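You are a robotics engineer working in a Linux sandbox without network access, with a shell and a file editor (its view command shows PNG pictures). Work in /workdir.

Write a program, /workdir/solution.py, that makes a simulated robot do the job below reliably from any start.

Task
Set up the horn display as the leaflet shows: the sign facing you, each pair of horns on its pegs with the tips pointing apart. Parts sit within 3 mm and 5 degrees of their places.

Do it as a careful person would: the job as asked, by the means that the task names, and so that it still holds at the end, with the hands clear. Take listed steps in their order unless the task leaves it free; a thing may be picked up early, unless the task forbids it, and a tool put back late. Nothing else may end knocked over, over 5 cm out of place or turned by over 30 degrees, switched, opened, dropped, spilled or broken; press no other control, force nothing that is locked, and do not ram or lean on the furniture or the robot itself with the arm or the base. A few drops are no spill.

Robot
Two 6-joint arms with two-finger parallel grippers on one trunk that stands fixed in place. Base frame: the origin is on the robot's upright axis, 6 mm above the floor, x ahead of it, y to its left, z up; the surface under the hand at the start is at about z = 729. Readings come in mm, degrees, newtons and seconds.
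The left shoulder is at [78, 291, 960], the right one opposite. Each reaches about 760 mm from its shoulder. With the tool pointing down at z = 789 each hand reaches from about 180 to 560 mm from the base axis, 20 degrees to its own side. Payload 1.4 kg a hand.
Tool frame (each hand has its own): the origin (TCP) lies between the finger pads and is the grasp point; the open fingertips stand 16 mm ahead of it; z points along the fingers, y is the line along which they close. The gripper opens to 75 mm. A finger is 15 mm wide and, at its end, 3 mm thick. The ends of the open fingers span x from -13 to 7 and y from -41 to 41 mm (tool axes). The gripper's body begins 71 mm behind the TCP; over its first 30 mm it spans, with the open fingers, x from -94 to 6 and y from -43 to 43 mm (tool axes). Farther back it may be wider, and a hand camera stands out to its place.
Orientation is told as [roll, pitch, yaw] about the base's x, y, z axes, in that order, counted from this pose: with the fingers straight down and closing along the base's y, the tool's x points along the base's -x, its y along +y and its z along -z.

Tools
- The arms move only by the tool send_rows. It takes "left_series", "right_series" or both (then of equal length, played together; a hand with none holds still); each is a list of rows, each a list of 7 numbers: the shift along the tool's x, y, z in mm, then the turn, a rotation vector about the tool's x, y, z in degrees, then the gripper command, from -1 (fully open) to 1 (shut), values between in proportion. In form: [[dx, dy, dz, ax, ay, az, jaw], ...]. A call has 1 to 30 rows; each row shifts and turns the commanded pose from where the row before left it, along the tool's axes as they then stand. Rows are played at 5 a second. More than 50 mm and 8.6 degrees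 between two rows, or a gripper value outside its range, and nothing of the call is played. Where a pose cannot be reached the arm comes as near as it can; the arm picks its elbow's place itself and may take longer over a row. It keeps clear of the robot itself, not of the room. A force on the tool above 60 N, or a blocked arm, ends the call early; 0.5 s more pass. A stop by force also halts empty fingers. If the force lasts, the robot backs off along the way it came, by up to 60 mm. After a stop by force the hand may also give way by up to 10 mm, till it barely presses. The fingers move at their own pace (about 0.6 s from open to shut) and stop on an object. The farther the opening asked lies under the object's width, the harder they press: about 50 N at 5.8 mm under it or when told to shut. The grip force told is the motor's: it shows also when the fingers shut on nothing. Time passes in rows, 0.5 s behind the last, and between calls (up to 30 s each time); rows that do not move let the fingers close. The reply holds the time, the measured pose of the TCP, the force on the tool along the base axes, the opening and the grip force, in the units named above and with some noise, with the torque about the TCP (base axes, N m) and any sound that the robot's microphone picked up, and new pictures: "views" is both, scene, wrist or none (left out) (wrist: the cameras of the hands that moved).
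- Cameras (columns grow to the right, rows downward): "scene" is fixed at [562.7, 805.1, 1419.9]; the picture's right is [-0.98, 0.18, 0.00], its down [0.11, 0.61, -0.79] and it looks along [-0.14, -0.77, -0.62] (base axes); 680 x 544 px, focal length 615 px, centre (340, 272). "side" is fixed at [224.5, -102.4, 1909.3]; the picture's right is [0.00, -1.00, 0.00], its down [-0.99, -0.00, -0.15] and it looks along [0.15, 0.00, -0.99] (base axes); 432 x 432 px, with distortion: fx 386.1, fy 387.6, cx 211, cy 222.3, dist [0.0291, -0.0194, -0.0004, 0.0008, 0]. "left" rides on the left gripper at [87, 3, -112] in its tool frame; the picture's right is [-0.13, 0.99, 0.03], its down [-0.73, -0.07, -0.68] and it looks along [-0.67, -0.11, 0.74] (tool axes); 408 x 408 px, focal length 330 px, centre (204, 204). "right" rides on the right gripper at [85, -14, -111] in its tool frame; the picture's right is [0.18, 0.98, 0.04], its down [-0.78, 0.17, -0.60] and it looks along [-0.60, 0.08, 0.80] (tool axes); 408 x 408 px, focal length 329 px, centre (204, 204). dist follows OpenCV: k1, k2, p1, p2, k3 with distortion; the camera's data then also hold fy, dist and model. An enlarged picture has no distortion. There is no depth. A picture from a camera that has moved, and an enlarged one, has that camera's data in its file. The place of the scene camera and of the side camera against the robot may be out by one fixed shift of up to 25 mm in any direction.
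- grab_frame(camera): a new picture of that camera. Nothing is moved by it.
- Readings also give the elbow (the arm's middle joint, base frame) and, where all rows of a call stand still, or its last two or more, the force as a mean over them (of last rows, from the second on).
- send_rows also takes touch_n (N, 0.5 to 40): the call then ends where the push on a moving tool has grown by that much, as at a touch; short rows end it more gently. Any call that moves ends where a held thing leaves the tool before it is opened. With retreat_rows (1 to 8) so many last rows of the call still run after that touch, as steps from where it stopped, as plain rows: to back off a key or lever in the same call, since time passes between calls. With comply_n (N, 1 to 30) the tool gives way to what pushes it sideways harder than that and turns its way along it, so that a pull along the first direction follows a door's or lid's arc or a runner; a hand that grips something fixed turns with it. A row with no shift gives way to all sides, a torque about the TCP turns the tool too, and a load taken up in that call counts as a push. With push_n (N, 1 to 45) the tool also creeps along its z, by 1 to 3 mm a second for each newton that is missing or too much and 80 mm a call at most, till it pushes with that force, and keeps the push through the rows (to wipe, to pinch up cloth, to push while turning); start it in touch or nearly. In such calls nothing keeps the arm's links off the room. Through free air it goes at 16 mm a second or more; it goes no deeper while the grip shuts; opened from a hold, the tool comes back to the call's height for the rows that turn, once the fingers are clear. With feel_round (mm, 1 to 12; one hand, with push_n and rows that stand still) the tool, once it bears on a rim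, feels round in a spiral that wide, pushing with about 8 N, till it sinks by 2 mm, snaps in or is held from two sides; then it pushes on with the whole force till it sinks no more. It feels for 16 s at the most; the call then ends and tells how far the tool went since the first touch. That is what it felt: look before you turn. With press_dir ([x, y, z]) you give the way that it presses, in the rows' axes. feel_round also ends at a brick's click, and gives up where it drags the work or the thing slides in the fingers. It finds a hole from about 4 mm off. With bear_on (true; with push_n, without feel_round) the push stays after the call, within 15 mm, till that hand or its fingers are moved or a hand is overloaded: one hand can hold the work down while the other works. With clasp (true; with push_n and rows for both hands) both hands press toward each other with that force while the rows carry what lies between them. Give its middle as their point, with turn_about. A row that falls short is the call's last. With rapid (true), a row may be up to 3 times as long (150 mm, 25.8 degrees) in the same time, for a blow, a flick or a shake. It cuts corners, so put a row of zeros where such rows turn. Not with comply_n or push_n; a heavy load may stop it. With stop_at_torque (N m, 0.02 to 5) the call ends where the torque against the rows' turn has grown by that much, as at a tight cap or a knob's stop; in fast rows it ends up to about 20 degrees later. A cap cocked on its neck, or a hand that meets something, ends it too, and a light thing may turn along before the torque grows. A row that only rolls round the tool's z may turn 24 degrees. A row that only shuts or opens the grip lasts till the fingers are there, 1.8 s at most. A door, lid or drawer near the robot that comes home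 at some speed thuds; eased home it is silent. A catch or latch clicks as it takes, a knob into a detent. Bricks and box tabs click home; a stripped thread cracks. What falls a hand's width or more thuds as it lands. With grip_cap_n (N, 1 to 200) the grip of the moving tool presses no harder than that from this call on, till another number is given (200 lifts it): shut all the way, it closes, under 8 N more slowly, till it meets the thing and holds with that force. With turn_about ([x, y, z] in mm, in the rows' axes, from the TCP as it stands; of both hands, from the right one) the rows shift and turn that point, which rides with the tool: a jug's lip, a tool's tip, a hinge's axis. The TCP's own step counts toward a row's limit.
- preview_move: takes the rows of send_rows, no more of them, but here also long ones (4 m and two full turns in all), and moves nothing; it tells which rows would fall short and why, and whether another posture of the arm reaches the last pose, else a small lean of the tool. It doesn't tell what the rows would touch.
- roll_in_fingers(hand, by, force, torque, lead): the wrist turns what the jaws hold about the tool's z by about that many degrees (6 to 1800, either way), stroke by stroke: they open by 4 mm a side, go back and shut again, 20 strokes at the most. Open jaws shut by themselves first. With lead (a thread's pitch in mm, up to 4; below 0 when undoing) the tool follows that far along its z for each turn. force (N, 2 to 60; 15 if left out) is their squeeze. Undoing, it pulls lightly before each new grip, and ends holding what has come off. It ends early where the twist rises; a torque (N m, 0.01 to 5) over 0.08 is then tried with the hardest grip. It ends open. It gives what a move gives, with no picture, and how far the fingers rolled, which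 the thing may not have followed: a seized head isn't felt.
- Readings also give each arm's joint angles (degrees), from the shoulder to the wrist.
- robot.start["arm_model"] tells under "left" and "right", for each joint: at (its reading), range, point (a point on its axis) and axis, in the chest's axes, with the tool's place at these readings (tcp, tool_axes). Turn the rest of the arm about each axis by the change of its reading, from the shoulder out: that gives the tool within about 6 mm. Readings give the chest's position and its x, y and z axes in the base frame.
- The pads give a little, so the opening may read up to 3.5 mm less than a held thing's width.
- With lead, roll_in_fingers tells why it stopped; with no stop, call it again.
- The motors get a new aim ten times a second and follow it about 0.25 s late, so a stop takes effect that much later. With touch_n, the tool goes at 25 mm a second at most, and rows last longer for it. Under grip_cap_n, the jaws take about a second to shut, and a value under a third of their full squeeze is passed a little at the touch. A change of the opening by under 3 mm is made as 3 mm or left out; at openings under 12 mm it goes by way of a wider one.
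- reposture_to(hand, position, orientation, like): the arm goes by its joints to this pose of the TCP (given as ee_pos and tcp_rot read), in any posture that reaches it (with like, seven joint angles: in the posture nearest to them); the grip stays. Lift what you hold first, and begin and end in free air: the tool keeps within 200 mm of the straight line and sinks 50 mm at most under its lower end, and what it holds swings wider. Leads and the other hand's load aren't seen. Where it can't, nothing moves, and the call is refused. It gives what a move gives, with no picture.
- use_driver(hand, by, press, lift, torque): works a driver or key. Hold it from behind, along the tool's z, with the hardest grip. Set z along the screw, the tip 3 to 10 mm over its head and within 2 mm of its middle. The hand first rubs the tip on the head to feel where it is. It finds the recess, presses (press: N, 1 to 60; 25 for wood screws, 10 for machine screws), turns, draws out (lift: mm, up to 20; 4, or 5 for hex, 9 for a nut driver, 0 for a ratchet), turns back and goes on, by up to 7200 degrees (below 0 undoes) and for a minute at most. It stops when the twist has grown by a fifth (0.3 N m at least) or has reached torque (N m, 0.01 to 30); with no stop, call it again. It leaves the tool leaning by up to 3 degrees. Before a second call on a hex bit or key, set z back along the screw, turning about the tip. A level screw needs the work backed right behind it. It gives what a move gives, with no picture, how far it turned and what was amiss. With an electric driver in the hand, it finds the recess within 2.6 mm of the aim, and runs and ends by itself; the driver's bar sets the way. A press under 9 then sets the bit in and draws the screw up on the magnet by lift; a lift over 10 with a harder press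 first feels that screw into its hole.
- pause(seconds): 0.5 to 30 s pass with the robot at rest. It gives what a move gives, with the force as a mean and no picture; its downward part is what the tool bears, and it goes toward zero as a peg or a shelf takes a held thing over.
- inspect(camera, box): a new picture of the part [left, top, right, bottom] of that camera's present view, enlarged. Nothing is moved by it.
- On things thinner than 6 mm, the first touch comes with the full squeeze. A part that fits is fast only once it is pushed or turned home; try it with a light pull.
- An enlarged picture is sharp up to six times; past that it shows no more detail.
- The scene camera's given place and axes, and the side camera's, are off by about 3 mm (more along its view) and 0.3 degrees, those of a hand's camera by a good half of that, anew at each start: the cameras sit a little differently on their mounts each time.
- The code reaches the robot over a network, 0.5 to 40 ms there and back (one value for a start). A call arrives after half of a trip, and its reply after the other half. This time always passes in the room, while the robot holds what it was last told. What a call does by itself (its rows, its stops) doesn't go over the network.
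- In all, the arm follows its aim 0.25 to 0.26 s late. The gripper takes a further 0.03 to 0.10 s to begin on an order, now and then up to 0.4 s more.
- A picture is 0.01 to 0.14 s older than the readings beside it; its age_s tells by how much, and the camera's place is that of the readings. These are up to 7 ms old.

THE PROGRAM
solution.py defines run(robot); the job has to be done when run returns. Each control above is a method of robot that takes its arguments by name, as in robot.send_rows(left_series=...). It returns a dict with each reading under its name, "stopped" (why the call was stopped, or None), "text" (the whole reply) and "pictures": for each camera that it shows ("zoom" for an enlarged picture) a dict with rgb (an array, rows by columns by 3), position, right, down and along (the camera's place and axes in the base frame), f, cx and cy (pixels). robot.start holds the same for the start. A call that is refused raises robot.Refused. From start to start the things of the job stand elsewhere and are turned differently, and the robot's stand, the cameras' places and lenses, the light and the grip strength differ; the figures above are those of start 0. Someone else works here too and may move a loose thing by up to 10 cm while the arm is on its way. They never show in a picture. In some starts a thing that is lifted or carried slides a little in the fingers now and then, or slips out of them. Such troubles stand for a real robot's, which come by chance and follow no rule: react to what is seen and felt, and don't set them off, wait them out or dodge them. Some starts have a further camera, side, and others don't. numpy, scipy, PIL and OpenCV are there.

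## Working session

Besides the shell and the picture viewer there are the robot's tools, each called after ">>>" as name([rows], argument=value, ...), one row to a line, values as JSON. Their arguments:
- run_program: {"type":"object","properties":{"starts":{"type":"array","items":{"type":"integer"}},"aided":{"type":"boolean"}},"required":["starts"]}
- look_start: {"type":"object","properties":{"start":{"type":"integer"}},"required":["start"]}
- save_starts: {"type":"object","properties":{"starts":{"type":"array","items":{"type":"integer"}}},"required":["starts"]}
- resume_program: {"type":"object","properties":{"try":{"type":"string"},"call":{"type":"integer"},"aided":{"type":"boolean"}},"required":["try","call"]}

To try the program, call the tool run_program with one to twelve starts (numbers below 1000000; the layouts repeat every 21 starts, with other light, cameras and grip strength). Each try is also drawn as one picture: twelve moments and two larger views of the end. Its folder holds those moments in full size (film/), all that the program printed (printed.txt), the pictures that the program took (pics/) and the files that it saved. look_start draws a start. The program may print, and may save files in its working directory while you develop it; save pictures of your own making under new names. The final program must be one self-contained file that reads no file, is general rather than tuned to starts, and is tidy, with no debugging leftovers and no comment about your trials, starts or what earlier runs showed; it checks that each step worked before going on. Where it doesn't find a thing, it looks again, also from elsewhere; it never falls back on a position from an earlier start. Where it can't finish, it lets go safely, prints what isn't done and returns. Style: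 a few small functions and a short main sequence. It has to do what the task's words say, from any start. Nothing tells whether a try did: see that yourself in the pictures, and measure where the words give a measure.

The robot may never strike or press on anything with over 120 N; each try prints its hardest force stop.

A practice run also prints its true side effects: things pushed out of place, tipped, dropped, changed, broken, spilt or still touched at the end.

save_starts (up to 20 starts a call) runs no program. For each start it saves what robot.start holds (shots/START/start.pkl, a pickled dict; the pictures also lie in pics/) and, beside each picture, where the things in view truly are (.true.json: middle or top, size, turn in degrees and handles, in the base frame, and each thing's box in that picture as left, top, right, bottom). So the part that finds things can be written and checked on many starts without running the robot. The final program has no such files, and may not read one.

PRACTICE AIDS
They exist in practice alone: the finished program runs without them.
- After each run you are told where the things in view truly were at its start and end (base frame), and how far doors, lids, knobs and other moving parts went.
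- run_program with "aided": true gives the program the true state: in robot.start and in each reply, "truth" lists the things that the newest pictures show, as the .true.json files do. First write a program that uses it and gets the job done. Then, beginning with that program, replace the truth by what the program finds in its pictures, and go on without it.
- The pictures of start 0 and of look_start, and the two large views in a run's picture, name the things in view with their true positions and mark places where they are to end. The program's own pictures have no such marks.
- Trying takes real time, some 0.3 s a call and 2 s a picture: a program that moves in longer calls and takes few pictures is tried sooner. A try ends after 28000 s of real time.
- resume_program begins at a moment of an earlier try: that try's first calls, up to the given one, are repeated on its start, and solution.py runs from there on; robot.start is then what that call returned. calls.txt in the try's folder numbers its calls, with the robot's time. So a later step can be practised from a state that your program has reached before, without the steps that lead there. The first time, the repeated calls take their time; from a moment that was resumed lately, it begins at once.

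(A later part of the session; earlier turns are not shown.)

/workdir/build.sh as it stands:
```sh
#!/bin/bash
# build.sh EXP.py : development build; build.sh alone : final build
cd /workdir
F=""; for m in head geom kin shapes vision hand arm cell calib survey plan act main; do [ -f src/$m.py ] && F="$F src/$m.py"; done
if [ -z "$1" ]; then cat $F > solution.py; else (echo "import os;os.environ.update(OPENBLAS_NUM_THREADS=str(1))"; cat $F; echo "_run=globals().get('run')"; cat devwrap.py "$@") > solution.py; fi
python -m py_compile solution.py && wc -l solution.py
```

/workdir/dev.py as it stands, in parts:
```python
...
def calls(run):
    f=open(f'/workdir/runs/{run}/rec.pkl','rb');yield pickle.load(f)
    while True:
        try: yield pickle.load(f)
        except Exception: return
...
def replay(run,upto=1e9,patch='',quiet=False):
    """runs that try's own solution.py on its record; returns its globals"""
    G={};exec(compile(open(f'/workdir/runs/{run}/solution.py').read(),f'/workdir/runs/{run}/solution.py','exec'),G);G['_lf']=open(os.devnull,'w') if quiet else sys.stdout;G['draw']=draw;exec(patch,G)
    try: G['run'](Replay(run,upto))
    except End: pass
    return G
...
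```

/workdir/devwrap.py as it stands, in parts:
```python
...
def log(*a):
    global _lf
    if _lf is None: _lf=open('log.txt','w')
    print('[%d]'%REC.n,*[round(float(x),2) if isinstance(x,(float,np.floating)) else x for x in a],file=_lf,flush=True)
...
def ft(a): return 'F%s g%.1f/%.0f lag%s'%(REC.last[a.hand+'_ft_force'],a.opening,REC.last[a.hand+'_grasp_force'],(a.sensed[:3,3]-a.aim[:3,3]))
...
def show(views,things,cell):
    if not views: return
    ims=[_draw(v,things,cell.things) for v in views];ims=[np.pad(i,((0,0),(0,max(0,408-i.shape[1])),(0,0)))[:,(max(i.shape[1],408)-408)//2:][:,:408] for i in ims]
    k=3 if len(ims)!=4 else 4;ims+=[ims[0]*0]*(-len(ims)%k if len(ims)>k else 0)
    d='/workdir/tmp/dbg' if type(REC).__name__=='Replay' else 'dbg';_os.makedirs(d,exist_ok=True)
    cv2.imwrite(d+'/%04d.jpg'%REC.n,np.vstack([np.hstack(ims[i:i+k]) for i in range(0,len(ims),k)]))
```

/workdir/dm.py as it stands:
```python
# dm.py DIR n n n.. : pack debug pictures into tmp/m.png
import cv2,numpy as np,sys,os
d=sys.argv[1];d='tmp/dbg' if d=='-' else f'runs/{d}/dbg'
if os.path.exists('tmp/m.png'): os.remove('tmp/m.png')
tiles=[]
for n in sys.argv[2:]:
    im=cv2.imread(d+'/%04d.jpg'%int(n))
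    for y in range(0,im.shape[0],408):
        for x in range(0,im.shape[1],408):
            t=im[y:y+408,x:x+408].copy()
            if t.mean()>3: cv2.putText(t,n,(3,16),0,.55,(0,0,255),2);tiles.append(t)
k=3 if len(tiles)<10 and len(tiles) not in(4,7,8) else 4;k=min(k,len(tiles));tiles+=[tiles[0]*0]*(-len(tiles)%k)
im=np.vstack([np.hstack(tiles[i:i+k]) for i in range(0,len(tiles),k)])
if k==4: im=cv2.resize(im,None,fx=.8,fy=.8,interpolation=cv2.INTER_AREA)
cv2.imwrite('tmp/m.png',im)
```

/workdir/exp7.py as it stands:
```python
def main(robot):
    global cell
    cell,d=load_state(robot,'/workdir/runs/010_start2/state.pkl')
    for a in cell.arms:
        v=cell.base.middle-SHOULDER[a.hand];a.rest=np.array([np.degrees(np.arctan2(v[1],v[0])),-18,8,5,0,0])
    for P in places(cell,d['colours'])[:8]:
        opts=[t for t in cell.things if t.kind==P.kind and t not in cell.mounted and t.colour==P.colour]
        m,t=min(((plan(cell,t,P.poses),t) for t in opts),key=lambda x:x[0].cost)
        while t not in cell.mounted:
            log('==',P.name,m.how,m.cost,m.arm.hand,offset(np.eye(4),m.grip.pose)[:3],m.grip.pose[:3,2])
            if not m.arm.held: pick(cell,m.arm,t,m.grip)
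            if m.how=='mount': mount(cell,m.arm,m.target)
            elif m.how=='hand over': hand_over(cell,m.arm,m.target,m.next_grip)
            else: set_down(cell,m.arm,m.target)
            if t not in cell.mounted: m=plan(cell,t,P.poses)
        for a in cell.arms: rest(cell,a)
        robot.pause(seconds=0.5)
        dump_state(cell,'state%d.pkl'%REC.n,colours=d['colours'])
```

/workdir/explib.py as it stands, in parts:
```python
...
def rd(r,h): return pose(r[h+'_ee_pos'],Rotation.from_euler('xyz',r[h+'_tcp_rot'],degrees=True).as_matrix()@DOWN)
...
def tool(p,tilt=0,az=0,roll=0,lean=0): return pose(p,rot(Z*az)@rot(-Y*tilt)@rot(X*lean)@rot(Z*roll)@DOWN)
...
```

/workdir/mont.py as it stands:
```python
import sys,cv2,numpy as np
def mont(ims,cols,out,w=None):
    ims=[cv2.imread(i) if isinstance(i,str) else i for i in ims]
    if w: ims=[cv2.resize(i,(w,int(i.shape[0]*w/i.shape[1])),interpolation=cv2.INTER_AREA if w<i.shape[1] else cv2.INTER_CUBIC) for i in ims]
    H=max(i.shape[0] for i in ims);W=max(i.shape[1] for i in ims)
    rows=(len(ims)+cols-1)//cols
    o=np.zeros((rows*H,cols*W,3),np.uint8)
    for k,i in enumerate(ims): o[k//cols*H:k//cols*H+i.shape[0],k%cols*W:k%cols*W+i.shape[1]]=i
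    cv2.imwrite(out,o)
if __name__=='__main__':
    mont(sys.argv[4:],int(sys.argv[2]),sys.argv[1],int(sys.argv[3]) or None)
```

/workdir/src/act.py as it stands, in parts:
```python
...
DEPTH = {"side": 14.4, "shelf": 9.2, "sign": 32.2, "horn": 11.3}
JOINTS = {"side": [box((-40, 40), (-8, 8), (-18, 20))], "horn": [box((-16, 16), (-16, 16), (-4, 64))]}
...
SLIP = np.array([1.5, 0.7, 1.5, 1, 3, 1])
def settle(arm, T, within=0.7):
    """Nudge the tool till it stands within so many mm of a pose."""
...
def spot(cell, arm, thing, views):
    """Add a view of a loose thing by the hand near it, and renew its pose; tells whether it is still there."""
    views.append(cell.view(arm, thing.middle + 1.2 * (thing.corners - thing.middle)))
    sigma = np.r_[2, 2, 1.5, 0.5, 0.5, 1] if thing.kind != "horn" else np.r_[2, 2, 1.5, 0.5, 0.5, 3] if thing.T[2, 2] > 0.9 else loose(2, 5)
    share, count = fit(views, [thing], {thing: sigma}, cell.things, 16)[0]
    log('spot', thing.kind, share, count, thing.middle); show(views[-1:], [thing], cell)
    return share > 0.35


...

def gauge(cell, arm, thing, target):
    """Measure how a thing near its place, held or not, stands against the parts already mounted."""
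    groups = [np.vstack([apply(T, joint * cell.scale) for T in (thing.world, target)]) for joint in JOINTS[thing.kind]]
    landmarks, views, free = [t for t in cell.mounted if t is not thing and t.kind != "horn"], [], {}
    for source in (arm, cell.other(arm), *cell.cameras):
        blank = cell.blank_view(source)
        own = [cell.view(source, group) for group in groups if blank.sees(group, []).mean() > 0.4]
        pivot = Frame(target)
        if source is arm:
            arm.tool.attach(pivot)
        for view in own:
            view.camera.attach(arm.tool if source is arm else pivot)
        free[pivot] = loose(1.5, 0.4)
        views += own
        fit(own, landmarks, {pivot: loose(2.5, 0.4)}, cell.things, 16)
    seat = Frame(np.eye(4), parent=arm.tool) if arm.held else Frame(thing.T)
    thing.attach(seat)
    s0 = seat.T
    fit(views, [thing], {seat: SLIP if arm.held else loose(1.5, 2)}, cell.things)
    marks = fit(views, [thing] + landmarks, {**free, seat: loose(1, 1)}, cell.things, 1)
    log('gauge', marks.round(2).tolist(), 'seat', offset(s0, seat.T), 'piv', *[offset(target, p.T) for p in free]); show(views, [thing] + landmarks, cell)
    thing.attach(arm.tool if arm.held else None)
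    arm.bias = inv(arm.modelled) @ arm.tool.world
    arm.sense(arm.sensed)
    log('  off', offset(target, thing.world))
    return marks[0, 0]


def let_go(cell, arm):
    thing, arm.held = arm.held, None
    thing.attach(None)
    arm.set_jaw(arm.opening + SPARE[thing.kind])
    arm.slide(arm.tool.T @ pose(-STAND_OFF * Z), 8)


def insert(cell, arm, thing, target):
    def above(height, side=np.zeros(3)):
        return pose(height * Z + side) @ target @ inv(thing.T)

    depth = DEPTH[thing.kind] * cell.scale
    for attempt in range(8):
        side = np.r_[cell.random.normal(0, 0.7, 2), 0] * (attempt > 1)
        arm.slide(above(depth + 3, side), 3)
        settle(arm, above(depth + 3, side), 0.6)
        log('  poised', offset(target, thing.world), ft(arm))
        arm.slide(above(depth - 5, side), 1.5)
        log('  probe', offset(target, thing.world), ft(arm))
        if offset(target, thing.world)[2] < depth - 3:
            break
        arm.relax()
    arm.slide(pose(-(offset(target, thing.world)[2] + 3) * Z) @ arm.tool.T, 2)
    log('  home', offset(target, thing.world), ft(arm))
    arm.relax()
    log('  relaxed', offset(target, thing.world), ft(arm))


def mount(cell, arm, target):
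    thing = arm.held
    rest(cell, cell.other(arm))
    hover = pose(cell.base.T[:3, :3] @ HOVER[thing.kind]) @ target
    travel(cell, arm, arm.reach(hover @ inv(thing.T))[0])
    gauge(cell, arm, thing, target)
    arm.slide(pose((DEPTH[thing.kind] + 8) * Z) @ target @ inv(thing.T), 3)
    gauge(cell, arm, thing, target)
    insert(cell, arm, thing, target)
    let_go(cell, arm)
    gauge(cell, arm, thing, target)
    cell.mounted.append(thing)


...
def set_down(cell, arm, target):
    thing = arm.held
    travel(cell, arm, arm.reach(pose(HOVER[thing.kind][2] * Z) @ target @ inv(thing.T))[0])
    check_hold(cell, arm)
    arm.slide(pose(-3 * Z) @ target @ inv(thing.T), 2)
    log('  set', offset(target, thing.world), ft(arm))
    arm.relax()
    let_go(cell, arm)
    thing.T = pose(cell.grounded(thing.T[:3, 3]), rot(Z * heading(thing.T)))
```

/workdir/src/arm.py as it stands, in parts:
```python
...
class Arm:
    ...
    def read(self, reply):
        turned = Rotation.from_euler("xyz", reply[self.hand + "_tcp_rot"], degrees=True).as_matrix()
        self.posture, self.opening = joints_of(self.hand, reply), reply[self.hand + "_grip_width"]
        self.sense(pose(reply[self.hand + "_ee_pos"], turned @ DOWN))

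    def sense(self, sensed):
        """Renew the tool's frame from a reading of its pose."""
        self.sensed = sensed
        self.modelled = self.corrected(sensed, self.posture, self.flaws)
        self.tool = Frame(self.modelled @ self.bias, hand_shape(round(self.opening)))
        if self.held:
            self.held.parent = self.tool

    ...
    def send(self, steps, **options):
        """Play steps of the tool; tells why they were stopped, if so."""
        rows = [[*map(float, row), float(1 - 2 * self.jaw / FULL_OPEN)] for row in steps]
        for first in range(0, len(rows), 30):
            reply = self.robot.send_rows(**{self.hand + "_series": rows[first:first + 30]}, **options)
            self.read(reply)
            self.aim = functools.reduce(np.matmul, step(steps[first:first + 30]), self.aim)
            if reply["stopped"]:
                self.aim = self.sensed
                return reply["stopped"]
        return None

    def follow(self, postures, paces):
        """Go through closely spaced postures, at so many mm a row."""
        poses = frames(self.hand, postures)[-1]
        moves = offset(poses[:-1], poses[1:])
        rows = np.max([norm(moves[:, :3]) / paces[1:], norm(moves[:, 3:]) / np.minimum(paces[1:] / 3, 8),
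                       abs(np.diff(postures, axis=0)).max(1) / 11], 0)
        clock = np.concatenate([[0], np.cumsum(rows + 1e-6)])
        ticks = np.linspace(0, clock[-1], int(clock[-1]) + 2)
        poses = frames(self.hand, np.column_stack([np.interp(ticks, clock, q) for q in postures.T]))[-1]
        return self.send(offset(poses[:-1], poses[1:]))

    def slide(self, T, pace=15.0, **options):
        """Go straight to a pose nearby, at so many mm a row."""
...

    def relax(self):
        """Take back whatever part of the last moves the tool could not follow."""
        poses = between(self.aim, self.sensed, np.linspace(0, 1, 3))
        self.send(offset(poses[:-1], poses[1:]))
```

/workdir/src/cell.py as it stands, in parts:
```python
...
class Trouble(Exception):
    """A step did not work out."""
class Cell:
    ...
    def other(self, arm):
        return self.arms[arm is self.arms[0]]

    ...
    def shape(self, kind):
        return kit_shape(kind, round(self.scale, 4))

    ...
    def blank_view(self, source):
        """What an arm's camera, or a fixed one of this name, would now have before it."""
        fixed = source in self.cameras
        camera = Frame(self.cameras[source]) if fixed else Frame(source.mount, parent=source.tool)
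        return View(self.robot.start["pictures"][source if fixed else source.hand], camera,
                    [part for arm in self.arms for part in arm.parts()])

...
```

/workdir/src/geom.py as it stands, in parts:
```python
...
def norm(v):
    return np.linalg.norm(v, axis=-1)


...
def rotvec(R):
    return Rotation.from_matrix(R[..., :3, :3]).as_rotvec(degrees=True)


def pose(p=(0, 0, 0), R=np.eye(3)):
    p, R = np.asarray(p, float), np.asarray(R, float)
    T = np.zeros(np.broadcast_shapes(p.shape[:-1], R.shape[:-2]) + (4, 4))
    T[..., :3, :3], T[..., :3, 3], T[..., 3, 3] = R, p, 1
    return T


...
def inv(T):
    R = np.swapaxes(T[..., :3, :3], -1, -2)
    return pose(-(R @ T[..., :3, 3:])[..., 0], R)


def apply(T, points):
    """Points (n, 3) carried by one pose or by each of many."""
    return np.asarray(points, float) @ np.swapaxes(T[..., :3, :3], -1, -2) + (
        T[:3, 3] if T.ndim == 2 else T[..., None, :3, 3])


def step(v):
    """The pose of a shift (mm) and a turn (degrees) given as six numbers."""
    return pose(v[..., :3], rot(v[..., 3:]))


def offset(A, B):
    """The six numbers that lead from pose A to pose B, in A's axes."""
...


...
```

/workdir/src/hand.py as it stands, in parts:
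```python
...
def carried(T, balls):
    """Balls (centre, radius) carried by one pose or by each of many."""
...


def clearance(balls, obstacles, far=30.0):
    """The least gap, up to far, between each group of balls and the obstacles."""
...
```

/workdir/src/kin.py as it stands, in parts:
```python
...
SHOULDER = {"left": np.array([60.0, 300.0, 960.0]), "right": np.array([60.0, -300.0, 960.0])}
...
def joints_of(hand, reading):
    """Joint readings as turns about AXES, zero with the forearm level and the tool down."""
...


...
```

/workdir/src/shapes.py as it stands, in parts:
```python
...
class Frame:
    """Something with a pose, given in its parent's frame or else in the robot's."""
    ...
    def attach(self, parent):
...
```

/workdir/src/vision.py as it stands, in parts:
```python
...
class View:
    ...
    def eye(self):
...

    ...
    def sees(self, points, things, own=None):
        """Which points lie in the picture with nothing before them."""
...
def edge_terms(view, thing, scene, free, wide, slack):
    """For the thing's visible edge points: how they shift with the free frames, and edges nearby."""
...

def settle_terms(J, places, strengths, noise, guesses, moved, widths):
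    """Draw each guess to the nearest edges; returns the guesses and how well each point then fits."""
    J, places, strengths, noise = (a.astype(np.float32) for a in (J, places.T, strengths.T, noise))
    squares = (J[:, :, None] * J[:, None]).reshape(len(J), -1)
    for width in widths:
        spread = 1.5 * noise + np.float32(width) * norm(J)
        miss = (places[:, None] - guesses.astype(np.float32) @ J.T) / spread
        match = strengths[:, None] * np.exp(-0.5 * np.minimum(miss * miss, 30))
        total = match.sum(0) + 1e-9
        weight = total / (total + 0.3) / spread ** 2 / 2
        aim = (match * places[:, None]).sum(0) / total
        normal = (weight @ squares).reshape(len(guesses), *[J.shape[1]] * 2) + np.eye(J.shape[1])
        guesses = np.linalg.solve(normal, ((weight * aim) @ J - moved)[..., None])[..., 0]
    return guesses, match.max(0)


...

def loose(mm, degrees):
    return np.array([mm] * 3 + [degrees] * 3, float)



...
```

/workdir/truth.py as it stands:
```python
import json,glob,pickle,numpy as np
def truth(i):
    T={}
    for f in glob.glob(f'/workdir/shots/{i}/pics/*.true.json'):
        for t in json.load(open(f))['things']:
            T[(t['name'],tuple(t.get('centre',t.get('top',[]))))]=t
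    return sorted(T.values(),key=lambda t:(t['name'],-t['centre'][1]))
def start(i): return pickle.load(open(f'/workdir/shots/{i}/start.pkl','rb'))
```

View /workdir/tmp/m.png

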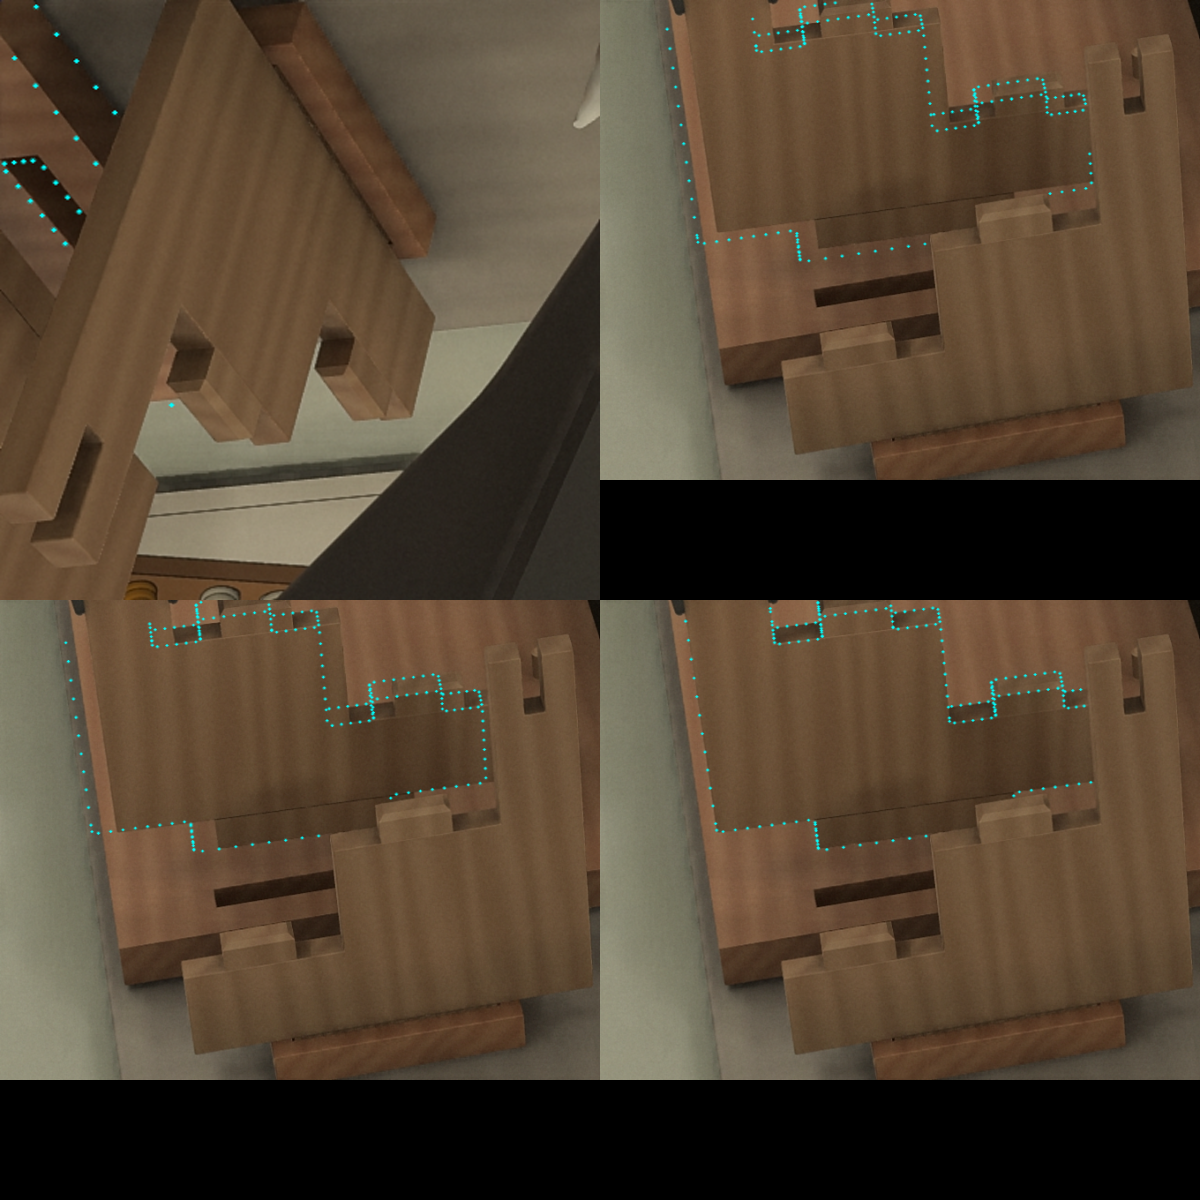

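```bash
cd /workdir && python - <<'E'
s=open('src/vision.py').read()
a=s.index('def settle_terms');b=s.index('def loose')
s=s[:a]+'''def best_guess(J, places, strengths, noise, guesses, moved, widths):
    """Draw each guess to the nearest edges; returns the best, how firm it is, and how well each point then fits."""
    J, places, strengths, noise = (a.astype(np.float32) for a in (J, places.T, strengths.T, noise))
    for width in widths:
        spread = 1.5 * noise + np.float32(width) * norm(J)
        miss = (places[:, None] - guesses.astype(np.float32) @ J.T) / spread
        match = strengths[:, None] * np.exp(-0.5 * np.minimum(miss * miss, 30))
        total = match.sum(0) + 1e-9
        weight = total / (total + 0.3) / spread ** 2 / 2
        aim = (match * places[:, None]).sum(0) / total
        firmness = J.T * weight[:, None] @ J
        guesses = np.linalg.solve(firmness + np.eye(J.shape[1]), ((weight * aim) @ J - moved)[..., None])[..., 0]
    met = match.max(0)
    best = np.argmax(met.sum(1) - ((guesses + moved) ** 2).sum(1))
    return guesses[best], firmness[best], met[best]


def wide_guess(terms, tries, random):
    guesses = random.normal(size=(tries, terms[0].shape[1])) * (np.arange(tries) > 0)[:, None]
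    return best_guess(*terms, guesses, 0, (0.5, 0.3, 0.2, 0.1, 0.05, 0.02, 0))


def guess_in_turn(groups, tries, random):
    """Match one thing in one picture after the other, each within the room that the earlier ones leave."""
    size = groups[0][0].shape[1]
    mean, room = np.zeros(size), np.eye(size)
    for J, places, *others in sorted(groups, key=lambda group: -len(group[0]) * random.uniform(1, 3)):
        guess, firmness, met = wide_guess((J @ room, places - (J @ mean)[:, None], *others), tries, random)
        if met.sum() > 0.35 * len(met) + 3:
            gains, ways = np.linalg.eigh(firmness)
            mean, room = mean + room @ guess, room @ ways / np.sqrt(1 + abs(gains) / 20)
    return mean


def fit(views, things, free, scene=(), tries=24, slack=0.0):
    """Move the free frames, each within about its six sigmas, till the things' edges meet the pictures'.

    Returns for each thing the share of its visible edge points that were met, and their number.
    """
    start, random = {frame: frame.T for frame in free}, np.random.default_rng(0)
    moved = np.zeros(6 * len(free))
    for wide, widths in ((2.5, (0.04, 0.02, 0)), (0.3, (0.04, 0.02, 0.01, 0)), (0, (0, 0, 0))):
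        found = [(i, edge_terms(view, thing, scene, free, wide, slack))
                 for view in views for i, thing in enumerate(things)]
        groups = [group for _, group in found if group]
        if not groups:
            return np.zeros((len(things), 2))
        terms, guesses = [np.concatenate(column) for column in zip(*groups)], [0 * moved]
        if wide > 1:
            guesses = [wide_guess(terms, tries, random)[0]]
            guesses += [guess_in_turn(groups, tries, random) for _ in range(3 * (len(free) > 1 < tries))]
        guess, _, met = best_guess(*terms, np.array(guesses), moved, widths)
        moved += guess
        for (frame, sigma), change in zip(free.items(), moved.reshape(-1, 6)):
            frame.T = start[frame] @ step(change * sigma)
    owner = np.concatenate([np.full(len(group[0]), i) for i, group in found if group])
    count = np.bincount(owner, minlength=len(things))
    return np.column_stack([np.bincount(owner, met, len(things)) / np.maximum(count, 1), count])


'''+s[b:]
open('src/vision.py','w').write(s)
s=open('src/arm.py').read()
s=s.replace('''        return self.send(offset(poses[:-1], poses[1:]))

    def slide''','''        poses = poses @ step(np.linspace(offset(poses[0], self.aim), 0, len(poses)))
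        return self.send(offset(poses[:-1], poses[1:]))

    def slide''').replace("np.minimum(paces[1:] / 3, 8)","np.minimum(paces[1:] / 3, 7.6)")
open('src/arm.py','w').write(s)
s=open('src/act.py').read()
a=s.index('def gauge');b=s.index('def let_go')
s=s[:a]+'''def gauge(cell, arm, thing, target):
    """Measure how a thing near its place, held or not, stands against the parts already mounted."""
    joints = [np.vstack([apply(T, joint * cell.scale) for T in (thing.world, target)]) for joint in JOINTS[thing.kind]]
    boards, views, free = [t for t in cell.mounted if t is not thing and t.kind != "horn"], [], {}
    for source in (arm, cell.other(arm), *cell.cameras):
        own = [cell.view(source, joint) for joint in joints if cell.blank_view(source).sees(joint, []).mean() > 0.3]
        pivot = Frame(target)
        if source is arm:
            own = own if len(own) == len(joints) else own + [cell.view(arm)]
            arm.tool.attach(pivot)
        for view in own:
            view.camera.attach(arm.tool if source is arm else pivot)
        if own:
            free[pivot] = loose(3.5, 0.7) if source is arm else loose(2, 0.3)
        views += own
    seat = Frame(np.eye(4), parent=arm.tool) if arm.held else Frame(thing.T)
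    free[seat] = SLIP if arm.held else loose(1.5, 2)
    thing.attach(seat)
    s0 = seat.T
    marks = fit(views, [thing] + boards, free, cell.things)
    log('  off', offset(target, thing.world))
    supports = [board for board in boards if clearance(carried(target, thing.shape.balls), [board]) < 1]
    marks = fit(views, [thing] + supports, {frame: sigma / 4 for frame, sigma in free.items()}, cell.things, 1)
    log('gauge', marks.round(2).tolist(), 'seat', offset(s0, seat.T), 'piv', *[offset(target, p.T) for p in list(free)[:-1]]); show(views, [thing] + boards, cell)
    thing.attach(arm.tool if arm.held else None)
    arm.bias = inv(arm.modelled) @ arm.tool.world
    arm.sense(arm.sensed)
    log('  off', offset(target, thing.world))
    return marks[0, 0]


'''+s[b:]
s=s.replace('''    gauge(cell, arm, thing, target)
    cell.mounted.append(thing)''','''    gauge(cell, arm, thing, target)
    thing.T = target
    cell.mounted.append(thing)''')
s=s.replace('''        arm.relax()
    arm.slide(pose(-(offset''','''        arm.relax()
        gauge(cell, arm, thing, target)
    else:
        raise Trouble("not in")
    arm.slide(pose(-(offset''').replace("for attempt in range(8):","for attempt in range(5):")
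s=s.replace('''    share, count = fit(views, [thing], {thing: sigma}, cell.things, 16)[0]
    log('spot', thing.kind, share, count, thing.middle)''','''    before = thing.T
    share, count = fit(views, [thing], {thing: sigma}, cell.things, 16)[0]
    log('spot', thing.kind, share, count, offset(before, thing.T))''')
open('src/act.py','w').write(s)
E
./build.sh exp7.py
```

```text
1752 solution.py
```

>>> resume_program(try="010_start2", call=110, aided=true)

```text
start 2: the program ran to its end; ended at 233 s after 48 calls; force stops 0; side effects: none; picture: runs/013_start2/film.png
truly, at the start (base frame, mm): stepped side middle [506.0, 3.0, 823.0], turned 84.0 degrees; peg shelf middle [320.0, -6.0, 763.0], turned 84.0 degrees; stepped side middle [457.0, -386.0, 823.0], turned 87.0 degrees; peg shelf middle [288.0, -323.0, 763.0], turned -96.0 degrees; stall sign middle [358.0, -170.0, 781.0], turned 84.0 degrees; black stall horn middle [339.0, -444.0, 777.0], turned -34.0 degrees; black stall horn middle [399.0, -434.0, 777.0], turned -108.0 degrees; red stall horn middle [377.0, -602.0, 767.0], turned 113.0 degrees; red stall horn middle [412.0, 249.0, 767.0], turned -92.0 degrees; blue stall horn middle [329.0, 185.0, 777.0], turned -119.0 degrees; blue stall horn middle [391.0, 6.0, 777.0], turned -117.0 degrees; green stall horn middle [557.0, 127.0, 777.0], turned 3.0 degrees; green stall horn middle [528.0, -519.0, 777.0], turned -106.0 degrees; white stall horn middle [363.0, -511.0, 777.0], turned -140.0 degrees; white stall horn middle [456.0, 116.0, 777.0], turned -164.0 degrees; gold stall horn middle [549.0, 188.0, 777.0], turned -160.0 degrees
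truly, at the end (base frame, mm): stepped side middle [506.0, 3.0, 823.0], turned 84.0 degrees; peg shelf middle [320.0, -6.0, 763.0], turned 84.0 degrees; stepped side middle [516.0, -61.0, 827.0], turned -96.0 degrees; peg shelf middle [288.0, -323.0, 763.0], turned -96.0 degrees; stall sign middle [358.0, -170.0, 781.0], turned 84.0 degrees; black stall horn middle [399.0, -434.0, 777.0], turned -108.0 degrees; red stall horn middle [377.0, -602.0, 767.0], turned 113.0 degrees; red stall horn middle [412.0, 249.0, 767.0], turned -92.0 degrees; blue stall horn middle [329.0, 185.0, 777.0], turned -119.0 degrees; blue stall horn middle [391.0, 6.0, 777.0], turned -117.0 degrees; green stall horn middle [557.0, 127.0, 777.0], turned 3.0 degrees; green stall horn middle [528.0, -519.0, 777.0], turned -106.0 degrees; white stall horn middle [363.0, -511.0, 777.0], turned -140.0 degrees; white stall horn middle [456.0, 116.0, 777.0], turned -164.0 degrees; gold stall horn middle [549.0, 188.0, 777.0], turned -160.0 degrees; gold stall horn middle [308.0, -593.0, 767.0], turned 17.0 degrees
    ~~~~^^^^^
  File "solution.py", line 1745, in main
    if not m.arm.held: pick(cell,m.arm,t,m.grip)
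                       ~~~~^^^^^^^^^^^^^^^^^^^^^
  File "solution.py", line 1540, in pick
    take(cell, arm, thing, grip)
    ~~~~^^^^^^^^^^^^^^^^^^^^^^^^
  File "solution.py", line 1525, in take
    raise Trouble("the part is not where it was")
<run_path>.Trouble: the part is not where it was

calls 48 real 61 cpu 2 MB 134
```

```bash
cd /workdir && grep '^\[' runs/013_start2/log.txt; python dm.py 013_start2 24 48
```

```text
[0] == left side mount 3.29 right [ 51.2  -7.7 102.6] [ 0.   0.6 -0.8]
[4] spot side 0.76 197.0 [ 2.  -0.7  1.1 -0.2 -0.2  0.2]
[6] spot side 0.72 379.0 [-0.1  0.1  0.1 -0.1  0.   0. ]
[11] spot side 0.57 539.0 [ 0.1 -0.2  0.1  0.  -0.1 -0.1]
[13] grip 25.7 26.28 [-0.7  0.2  0.1 -0.3  0.1 -0.2] F[-0.1, -0.7, 0.7] g25.7/34 lag[-2.5  1.2  0.7]
[15] hold 0.72 143.0 [ 0.3  0.2 -0.6 -0.3 -0.2 -0.1] 25.7 F[0.3, 0.4, -0.9] g25.7/33 lag[-3.5  1.7 -0.9]
[20]   off [-7.9 -5.9 30.6 -1.3  0.1 -1.5]
[20] gauge [[0.72, 308.0], [0.86, 64.0]] seat [-0.2  0.2  0.   0.5  0.8  0.5] piv [-6.7 -4.8 -1.1 -0.1  0.4 -0.6] [ 1.   0.8  0.9  0.  -0.1 -0. ] [-0.3 -0.7 -0.6  0.  -0.   0. ]
[20]   off [-7.9 -6.  30.5 -1.3  0.1 -1.5]
[24]   off [-2.6  0.5 22.3  0.5 -0.1  0. ]
[24] gauge [[0.73, 335.0], [0.84, 54.0]] seat [ 0.  -0.1  0.  -0.2 -0.3 -0.1] piv [-2.2 -0.2 -0.5  0.2  0.  -0.3] [ 1.   0.7  0.6  0.  -0.1 -0. ] [-0.3 -0.6 -0.6  0.1 -0.1  0. ]
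[24]   off [-2.6  0.5 22.3  0.5 -0.1  0. ]
[32]   poised [-0.5 -0.1 16.6  0.1  0.1  0.2] F[1.2, 0.1, -0.1] g25.7/34 lag[-2.9  1.8  0.7]
[33]   probe [-1.3  1.   8.4 -0.   0.2 -0.3] F[-2.6, -0.6, -1.6] g25.7/34 lag[-3.8  2.6 -0.2]
[34]   home [-1.4  0.8 -0.3  0.1  0.2 -0.3] F[-2.4, -0.4, 2.4] g25.7/34 lag[-4.   2.2  2.5]
[35]   relaxed [-2.8  2.4  0.7  0.2 -0.  -0.4] F[2.0, -1.2, 3.4] g25.7/34 lag[-1.7  1.5  1.4]
[41]   off [-0.5  0.5  0.   0.1  0.  -0.2]
[41] gauge [[0.68, 468.0], [0.76, 64.0]] seat [ 2.4 -1.9 -0.7 -0.1  0.   0.2] piv [ 0.   0.7 -0.6  0.   0.1  0.1] [1.  0.7 0.7 0.  0.  0. ] [-0.3 -1.1 -0.9  0.1 -0.   0. ] [ 0.1  0.4 -0.8  0.  -0.1 -0. ]
[41]   off [-0.4  0.4  0.   0.1  0.  -0.2]
[44] == right side mount 3.64 right [ 51.2   3.3 105. ] [-0.  -0.3 -1. ]
[48] spot side 0.0 0.0 [0. 0. 0. 0. 0. 0.]
[48] Traceback (most recent call last):
```

View /workdir/tmp/m.png

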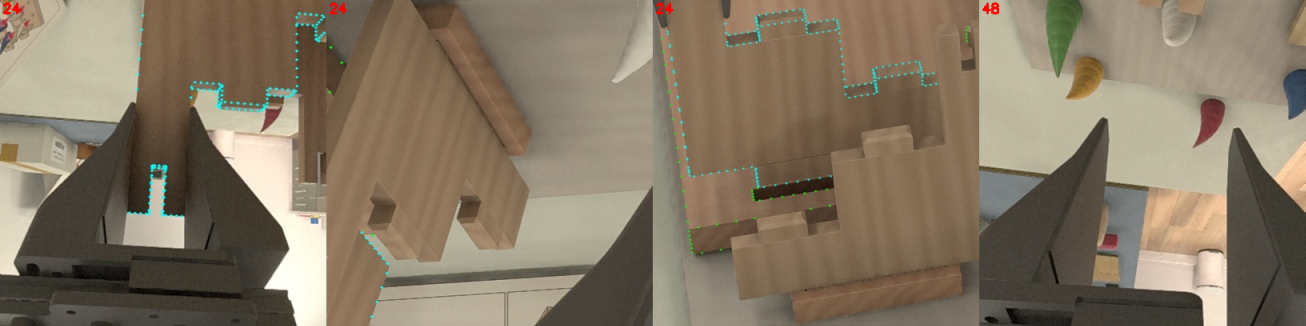

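```bash
cd /workdir && cat > tmp/a.py <<'E'
from dev import *
G=replay('013_start2',upto=47,quiet=True)
c=G['cell'];a=c.arms[1];print(a.tool.T,a.posture,a.sensed,a.aim,a.flaws,[t.T for t in c.things if t.kind=='side'],sep='\n')
for n,x in enumerate(calls('013_start2')):
    if n>44: print(n,x[0],len(x[1].get('right_series',[])),x[2]['text'][:200].replace('\n',' '))
E
python - < tmp/a.py
```

```text
[[ -0.   -1.    0.  453.3]
 [ -0.9   0.    0.4  36.6]
 [ -0.4  -0.   -0.9 958.7]
 [  0.    0.    0.    1. ]]
[ 41.5  60.3 -72.4  -9.7  14.2  46.6]
[[  0.   -1.    0.1 456.4]
 [ -0.9   0.    0.4  64.4]
 [ -0.4  -0.1  -0.9 963.6]
 [  0.    0.    0.    1. ]]
[[ -0.1  -1.    0.1 449.6]
 [ -0.9   0.1   0.3   6.8]
 [ -0.3  -0.1  -0.9 918.9]
 [  0.    0.    0.    1. ]]
[[-2.3 -0.7 -0.3  5.3  0.9  0. ]
 [-0.   0.   0.1  0.2  0.7 -0. ]
 [-1.4  0.2  0.7 -0.1  0.2 -0. ]
 [ 2.   0.6 -2.2  0.2 -0.2 -0. ]]
[array([[ -1. ,  -0.1,  -0. , 496. ],
       [  0.1,  -1. ,   0. , -10.2],
       [ -0. ,   0. ,   1. , 762.5],
       [  0. ,   0. ,   0. ,   1. ]]), array([[  1. ,   0.1,   0. , 504.1],
       [ -0.1,   1. ,   0. , -75.3],
       [  0. ,   0. ,   1. , 766.9],
       [  0. ,   0. ,   0. ,   1. ]])]
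45 send_rows 0 time_s: 229.8 left_ee_pos: [235.1, 296.4, 1067.5] left_tcp_rot: [-0.3, -12.3, -1.5] left_ft_force: [-0.2, 0.3, -0.5] left_torque: [0.01, 0.02, -0.04] left_grip_width: 75.0 left_grasp_force: 0.0 left_j
46 send_rows 1 time_s: 230.5 left_ee_pos: [235.1, 296.4, 1067.5] left_tcp_rot: [-0.3, -12.3, -1.5] left_ft_force: [0.2, 0.1, -0.1] left_mean force: [-0.35, 0.29, -0.28] left_torque: [0.0, 0.01, -0.02] left_grip_widt
47 send_rows 10 time_s: 232.8 left_ee_pos: [235.1, 296.5, 1067.5] left_tcp_rot: [-0.3, -12.3, -1.5] left_ft_force: [-1.1, 1.5, -0.6] left_torque: [0.03, 0.02, -0.03] left_grip_width: 75.0 left_grasp_force: 0.0 left_j
48 inspect 0 1.18 times; it has an f, cx and cy of its own
```

View /workdir/runs/013_start2/film.png

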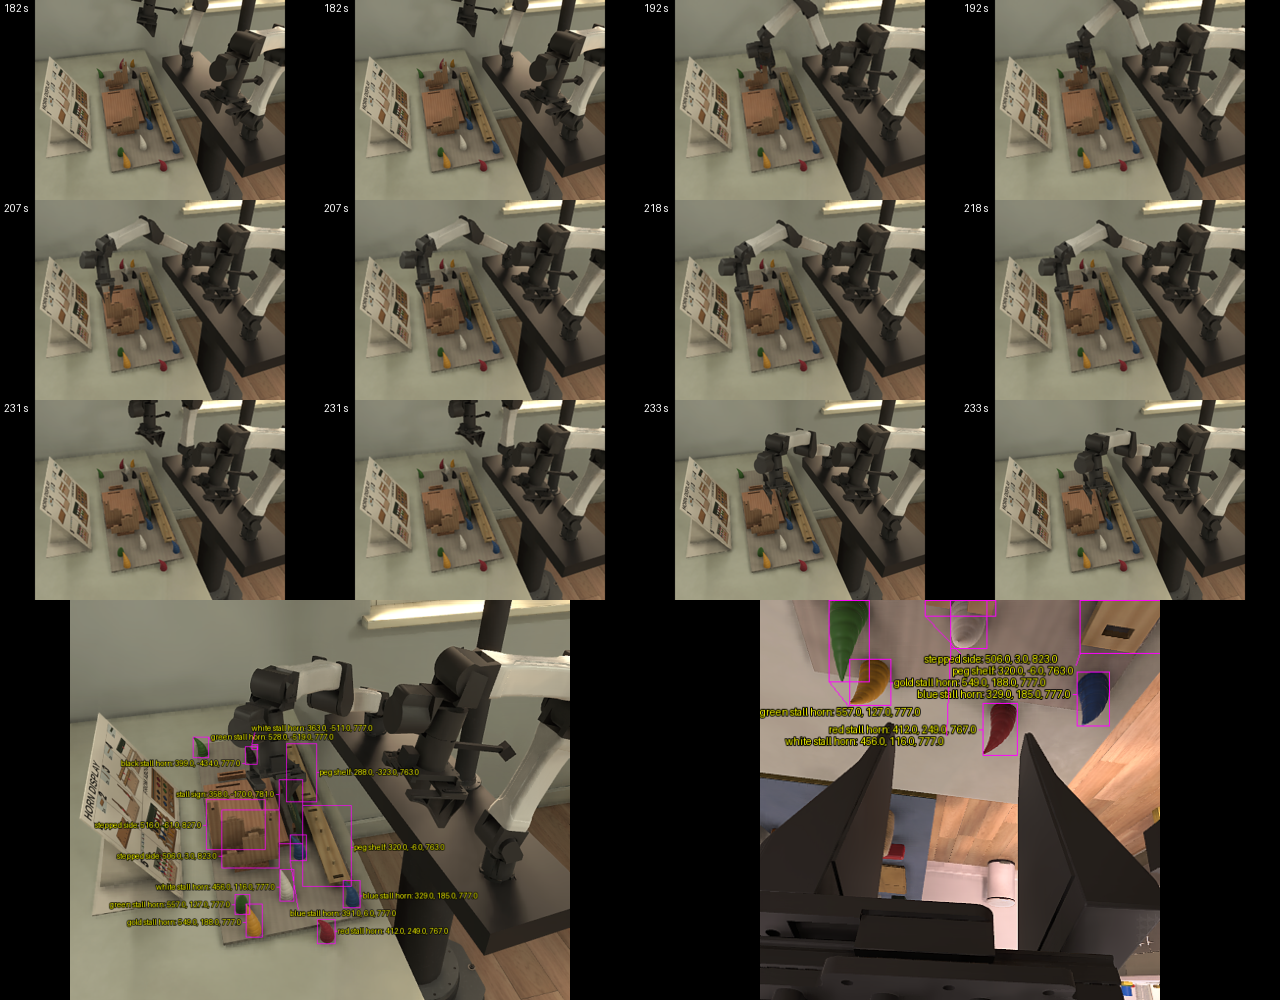

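```bash
cd /workdir && cat > lag.py <<'E'
from dev import *
it=calls(sys.argv[1]);s=next(it);aim={h:rd(s,h) for h in SHOULDER};lim=float(sys.argv[2]) if len(sys.argv)>2 else 6
for n,(name,k,r) in enumerate(it):
    if name=='send_rows':
        for h in SHOULDER:
            if h+'_series' in k:
                for row in k[h+'_series']: aim[h]=aim[h]@step(np.array(row[:6]))
                T=rd(r,h);extra=[l for l in r['text'].split('\n') if not l.startswith(('left_','right_','chest','time_s'))]
                if norm(T[:3,3]-aim[h][:3,3])>lim or extra: print(n+1,h,len(k[h+'_series']),T[:3,3],T[:3,3]-aim[h][:3,3],rotvec(T@inv(aim[h])),joints_of(h,r),extra)
                if r['stopped']: aim[h]=T
E
python lag.py 013_start2; python lag.py 012_start2 | head -3
```

```text
1 left 10 [ 237.6  296.4 1069. ] [ 85.2 109.9  -0.5] [-3.4 -6.7 49.3] [ -1.1 -18.    7.9  -2.3  -0.2  -0.4] ['left hand out of reach, approached as far as the arm can: row 4 (row 4: joint 4 at its end (1 is at the shoulder); short by 22.0 mm and 7.0 degrees)', "left joints allow a turn about the tool's z of: [50.0, -50.0]"]
2 right 1 [ 239.9 -366.2 1069.4] [ 0.1 -0.1  0. ] [0. 0. 0.] [-20.4 -17.5   7.6  -5.2   0.3   0.2] ["right joints allow a turn about the tool's z of: [130.0, -130.0]"]
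3 right 11 [ 406.6 -337.6  903.3] [-2.1  2.9  0. ] [0.5 0.1 0.1] [   6.3   18.3   13.7  -29.1  -40.6 -102. ] ["right joints allow a turn about the tool's z of: [10.0, -230.0]"]
5 right 5 [ 406.  -358.9  885.4] [-1.8  3.7  1.5] [ 0.3 -0.3 -0.1] [  3.1  18.5  18.1 -36.5 -41.5 -97.9] ["right joints allow a turn about the tool's z of: [20.0, -220.0]"]
7 right 5 [ 403.6 -376.9  866.7] [-3.1  1.9  0.5] [ 0.1 -0.5 -0.2] [  0.1  19.1  22.  -43.6 -41.6 -93.9] ["right joints allow a turn about the tool's z of: [20.0, -220.0]"]
8 right 2 [ 404.9 -375.9  867. ] [-2.6  1.7  0.3] [ 0.  -0.2 -0.2] [  0.3  19.6  21.1 -42.7 -41.5 -94. ] ["right joints allow a turn about the tool's z of: [20.0, -220.0]"]
9 right 1 [ 404.9 -375.9  867. ] [-2.7  1.2 -0.1] [-0.   0.  -0.3] [  0.3  19.6  21.1 -42.7 -41.5 -94. ] ["right joints allow a turn about the tool's z of: [20.0, -220.0]"]
10 right 1 [ 405.1 -375.2  867.6] [-2.5  1.4  0.2] [-0.1  0.2  0. ] [  0.4  19.4  21.2 -42.8 -41.5 -93.7] ["right joints allow a turn about the tool's z of: [20.0, -220.0]"]
12 right 1 [ 405.1 -375.4  868.1] [-2.5  1.2  0.7] [ 0.  -0.1 -0.1] [  0.2  19.2  21.4 -43.1 -41.3 -93.6] ["right joints allow a turn about the tool's z of: [20.0, -220.0]"]
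13 right 1 [ 405.1 -375.4  868.1] [-2.5  1.2  0.7] [ 0.  -0.1 -0.1] [  0.2  19.2  21.4 -43.1 -41.3 -93.6] ["right joints allow a turn about the tool's z of: [20.0, -220.0]"]
14 right 9 [ 404.2 -374.4  898.9] [-3.7  2.1 -0.7] [0.1 0.3 0. ] [  0.4  16.6  17.3 -36.1 -41.3 -93.6] ["right joints allow a turn about the tool's z of: [20.0, -220.0]"]
16 left 7 [ 235.6  295.3 1068.1] [ 83.2 108.8  -1.4] [-3.7 -6.9 49.2] [ -1.3 -18.7   8.5  -2.5  -0.3  -0.2] ["left joints allow a turn about the tool's z of: [50.0, -50.0]"]
17 right 26 [563.  -64.5 907.5] [-2.1  0.5  0.1] [-0.4 -0.1 -0.2] [ 18.5  50.6 -37.  -37.9  34.7  60. ] ["right joints allow a turn about the tool's z of: [180.0, -50.0]"]
21 right 5 [570.6 -60.2 899.9] [-2.5  0.5  0.7] [-0.4 -0.3 -0.1] [ 18.3  53.6 -40.5 -37.2  36.2  61.7] ["right joints allow a turn about the tool's z of: [40.0, -50.0]"]
25 right 3 [573.5 -58.2 895. ] [-2.5  2.3  1.3] [ 0. -0.  0.] [ 18.4  55.4 -42.8 -36.4  36.2  61.7] ["right joints allow a turn about the tool's z of: [40.0, -50.0]"]
26 right 1 [573.  -59.4 893.4] [-3.   2.1  0.1] [0.  0.2 0. ] [ 18.4  55.3 -42.4 -36.5  36.   61.7] ["right joints allow a turn about the tool's z of: [40.0, -50.0]"]
27 right 1 [572.6 -60.2 892.8] [-3.8  1.5 -1.1] [-0.2  0.2 -0.1] [ 18.4  54.9 -41.6 -37.   35.6  61.7] ["right joints allow a turn about the tool's z of: [40.0, -50.0]"]
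28 right 1 [574.1 -59.8 895.6] [-2.9  1.6  0.7] [-0.2 -0.  -0.2] [ 18.4  55.  -42.2 -36.8  35.6  61.7] ["right joints allow a turn about the tool's z of: [40.0, -50.0]"]
29 right 1 [573.1 -60.2 893.4] [-3.6  1.2 -0.7] [-0.3  0.1 -0.2] [ 18.4  54.9 -41.7 -37.   35.6  61.7] ["right joints allow a turn about the tool's z of: [40.0, -50.0]"]
30 right 1 [574.  -59.6 896.1] [-3.   1.5  1.4] [-0.1 -0.3  0.1] [ 18.4  55.  -42.2 -36.8  35.9  62.1] ["right joints allow a turn about the tool's z of: [40.0, -50.0]"]
31 right 1 [574.3 -59.3 895.2] [-2.4  1.9  1.6] [-0.1 -0.2  0.2] [ 18.4  55.4 -42.8 -36.3  35.9  62. ] ["right joints allow a turn about the tool's z of: [40.0, -50.0]"]
32 right 1 [573.3 -59.8 893.7] [-2.9  1.8  0.7] [-0.1 -0.1  0.3] [ 18.4  55.3 -42.4 -36.5  35.9  62. ] ["right joints allow a turn about the tool's z of: [40.0, -50.0]"]
33 right 5 [572.7 -58.9 885.5] [-3.8  2.6 -0.2] [-0.   0.1 -0. ] [ 18.5  55.  -39.9 -39.   35.8  61.4] ["right joints allow a turn about the tool's z of: [50.0, -50.0]"]
34 right 6 [572.6 -59.3 876.8] [-4.   2.2  2.5] [ 0.1  0.1 -0. ] [ 18.5  55.  -38.  -40.9  35.8  61.3] ["right joints allow a turn about the tool's z of: [60.0, -50.0]"]
35 right 2 [570.9 -57.8 878.2] [-1.7  1.5  1.4] [ 0.1 -0.2 -0.1] [ 18.7  54.1 -36.5 -41.9  35.7  61. ] ["right joints allow a turn about the tool's z of: [180.0, -50.0]"]
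36 right 1 [570.7 -57.4 877.1] [-1.9  1.9  0.3] [ 0.1 -0.3  0. ] [ 18.7  54.  -36.1 -42.3  35.7  61.1] ["right joints allow a turn about the tool's z of: [180.0, -50.0]"]
37 right 7 [567.6 -90.4 913.5] [-2.6  2.3 -0.7] [ 0.2  0.  -0.2] [ 15.3  50.7 -38.6 -33.9  36.9  64.7] ["right joints allow a turn about the tool's z of: [50.0, -50.0]"]
42 left 7 [ 235.3  296.1 1068.2] [ 82.9 109.6  -1.3] [-3.6 -6.7 49.2] [ -1.  -18.6   8.5  -2.3  -0.4  -0.5] ["left joints allow a turn about the tool's z of: [50.0, -50.0]"]
43 right 11 [ 267.5 -231.6 1061.6] [65.9 31.1 -7.9] [ 6.2 -3.3 11.7] [15.4 -7.7  2.  -3.6  6.4 10.3] ['right hand out of reach, approached as far as the arm can: row 10 (row 10: joint 4 at its end (1 is at the shoulder); short by 29.0 mm and 5.0 degrees)', "right joints allow a turn about the tool's z of: [80.0, -80.0]"]
45 left 7 [ 235.1  296.4 1067.5] [ 82.7 109.9  -2. ] [-3.6 -6.6 49.2] [ -0.9 -18.5   8.6  -2.4  -0.4  -0.6] ["left joints allow a turn about the tool's z of: [60.0, -60.0]"]
46 right 1 [ 267.7 -231.5 1061.6] [66.1 31.2 -7.9] [ 6.2 -3.4 11.7] [15.4 -7.7  2.  -3.6  6.4 10.3] ["right joints allow a turn about the tool's z of: [80.0, -80.0]"]
47 right 10 [456.4  64.4 963.6] [ 6.8 57.6 44.7] [ 5.6 -2.1  5.5] [ 41.5  60.3 -72.4  -9.7  14.2  46.6] ["right hand out of reach, approached as far as the arm can: row 9 (row 9: the arm can't take that pose from this posture; short by 11.0 mm and 2.0 degrees)", "right joints allow a turn about the tool's z of: [0.0, -70.0]"]
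1 left 9 [ 237.7  299.6 1069.3] [ 85.6 112.9  -0. ] [-3.3 -7.2 50.5] [ -0.3 -18.3   8.   -2.5   0.1  -0.1] ['left hand out of reach, approached as far as the arm can: row 3 (row 3: joint 4 at its end (1 is at the shoulder); short by 11.0 mm and 3.0 degrees)', "left joints allow a turn about the tool's z of: [50.0, -50.0]"]
2 right 1 [ 239.9 -366.2 1069.4] [ 0.1 -0.1  0. ] [0. 0. 0.] [-20.4 -17.5   7.6  -5.2   0.3   0.2] ["right joints allow a turn about the tool's z of: [130.0, -130.0]"]
3 right 11 [ 406.  -337.7  903.1] [-2.5  2.9  0. ] [0.4 0.1 0.2] [   6.4   18.3   13.7  -29.1  -40.8 -102.1] ["right joints allow a turn about the tool's z of: [10.0, -230.0]"]
```

```bash
cd /workdir && sed -i "s/'chest','time_s'))\]/'chest','time_s')) and 'joints allow' not in l]/" lag.py && python - <<'E'
s=open('src/arm.py').read()
s=s.replace('''            if reply["stopped"]:
                self.aim = self.sensed
                return reply["stopped"]''','''            if reply["stopped"] or "out of reach" in reply["text"]:
                self.aim = self.sensed
                log('STOP', reply["stopped"], reply["text"][-400:])
                return reply["stopped"] or "out of reach"''')
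s=s[:s.index('\n    def relax')]
open('src/arm.py','w').write(s)
s=open('src/act.py').read()
a=s.index('def insert');b=s.index('def mount')
s=s[:a]+'''def lower(arm, by, pace=2.0):
    """Lower the tool by so many mm, and take back what it could not follow; returns how far it got."""
    start = arm.tool.T
    arm.slide(pose(-by * Z) @ start, pace)
    sunk = start[2, 3] - arm.tool.T[2, 3]
    log('  lower', by, arm.tool.T[:3, 3] - start[:3, 3], ft(arm))
    if sunk < by - 2:
        arm.slide(pose((by - sunk - 1) * Z) @ arm.tool.T, 3)
    return sunk


def insert(cell, arm, thing, target):
    depth = DEPTH[thing.kind] * cell.scale
    for attempt in range(5):
        aside = np.r_[cell.random.normal(0, 0.7, 2), 0] * (attempt > 1)
        poised = pose((depth + 3) * Z + aside) @ target @ inv(thing.T)
        arm.slide(poised, 3)
        settle(arm, poised, 0.8)
        log('  poised', offset(target, thing.world), ft(arm))
        height = offset(target, thing.world)[2]
        if height - lower(arm, height - depth + 6, 1.5) < depth - 3:
            lower(arm, offset(target, thing.world)[2] + 5)
            log('  home', offset(target, thing.world), ft(arm))
            return
        gauge(cell, arm, thing, target)
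    raise Trouble("not in")


'''+s[b:]
s=s.replace('''    arm.slide(pose(-3 * Z) @ target @ inv(thing.T), 2)
    log('  set', offset(target, thing.world), ft(arm))
    arm.relax()
''','''    arm.slide(pose(10 * Z) @ target @ inv(thing.T), 4)
    lower(arm, 15)
''')
open('src/act.py','w').write(s)
E
sed -i 's/,-18,8,5,0,0/,-20,16,-5,0,0/' exp7.py; ./build.sh exp7.py
```

```text
1751 solution.py
```

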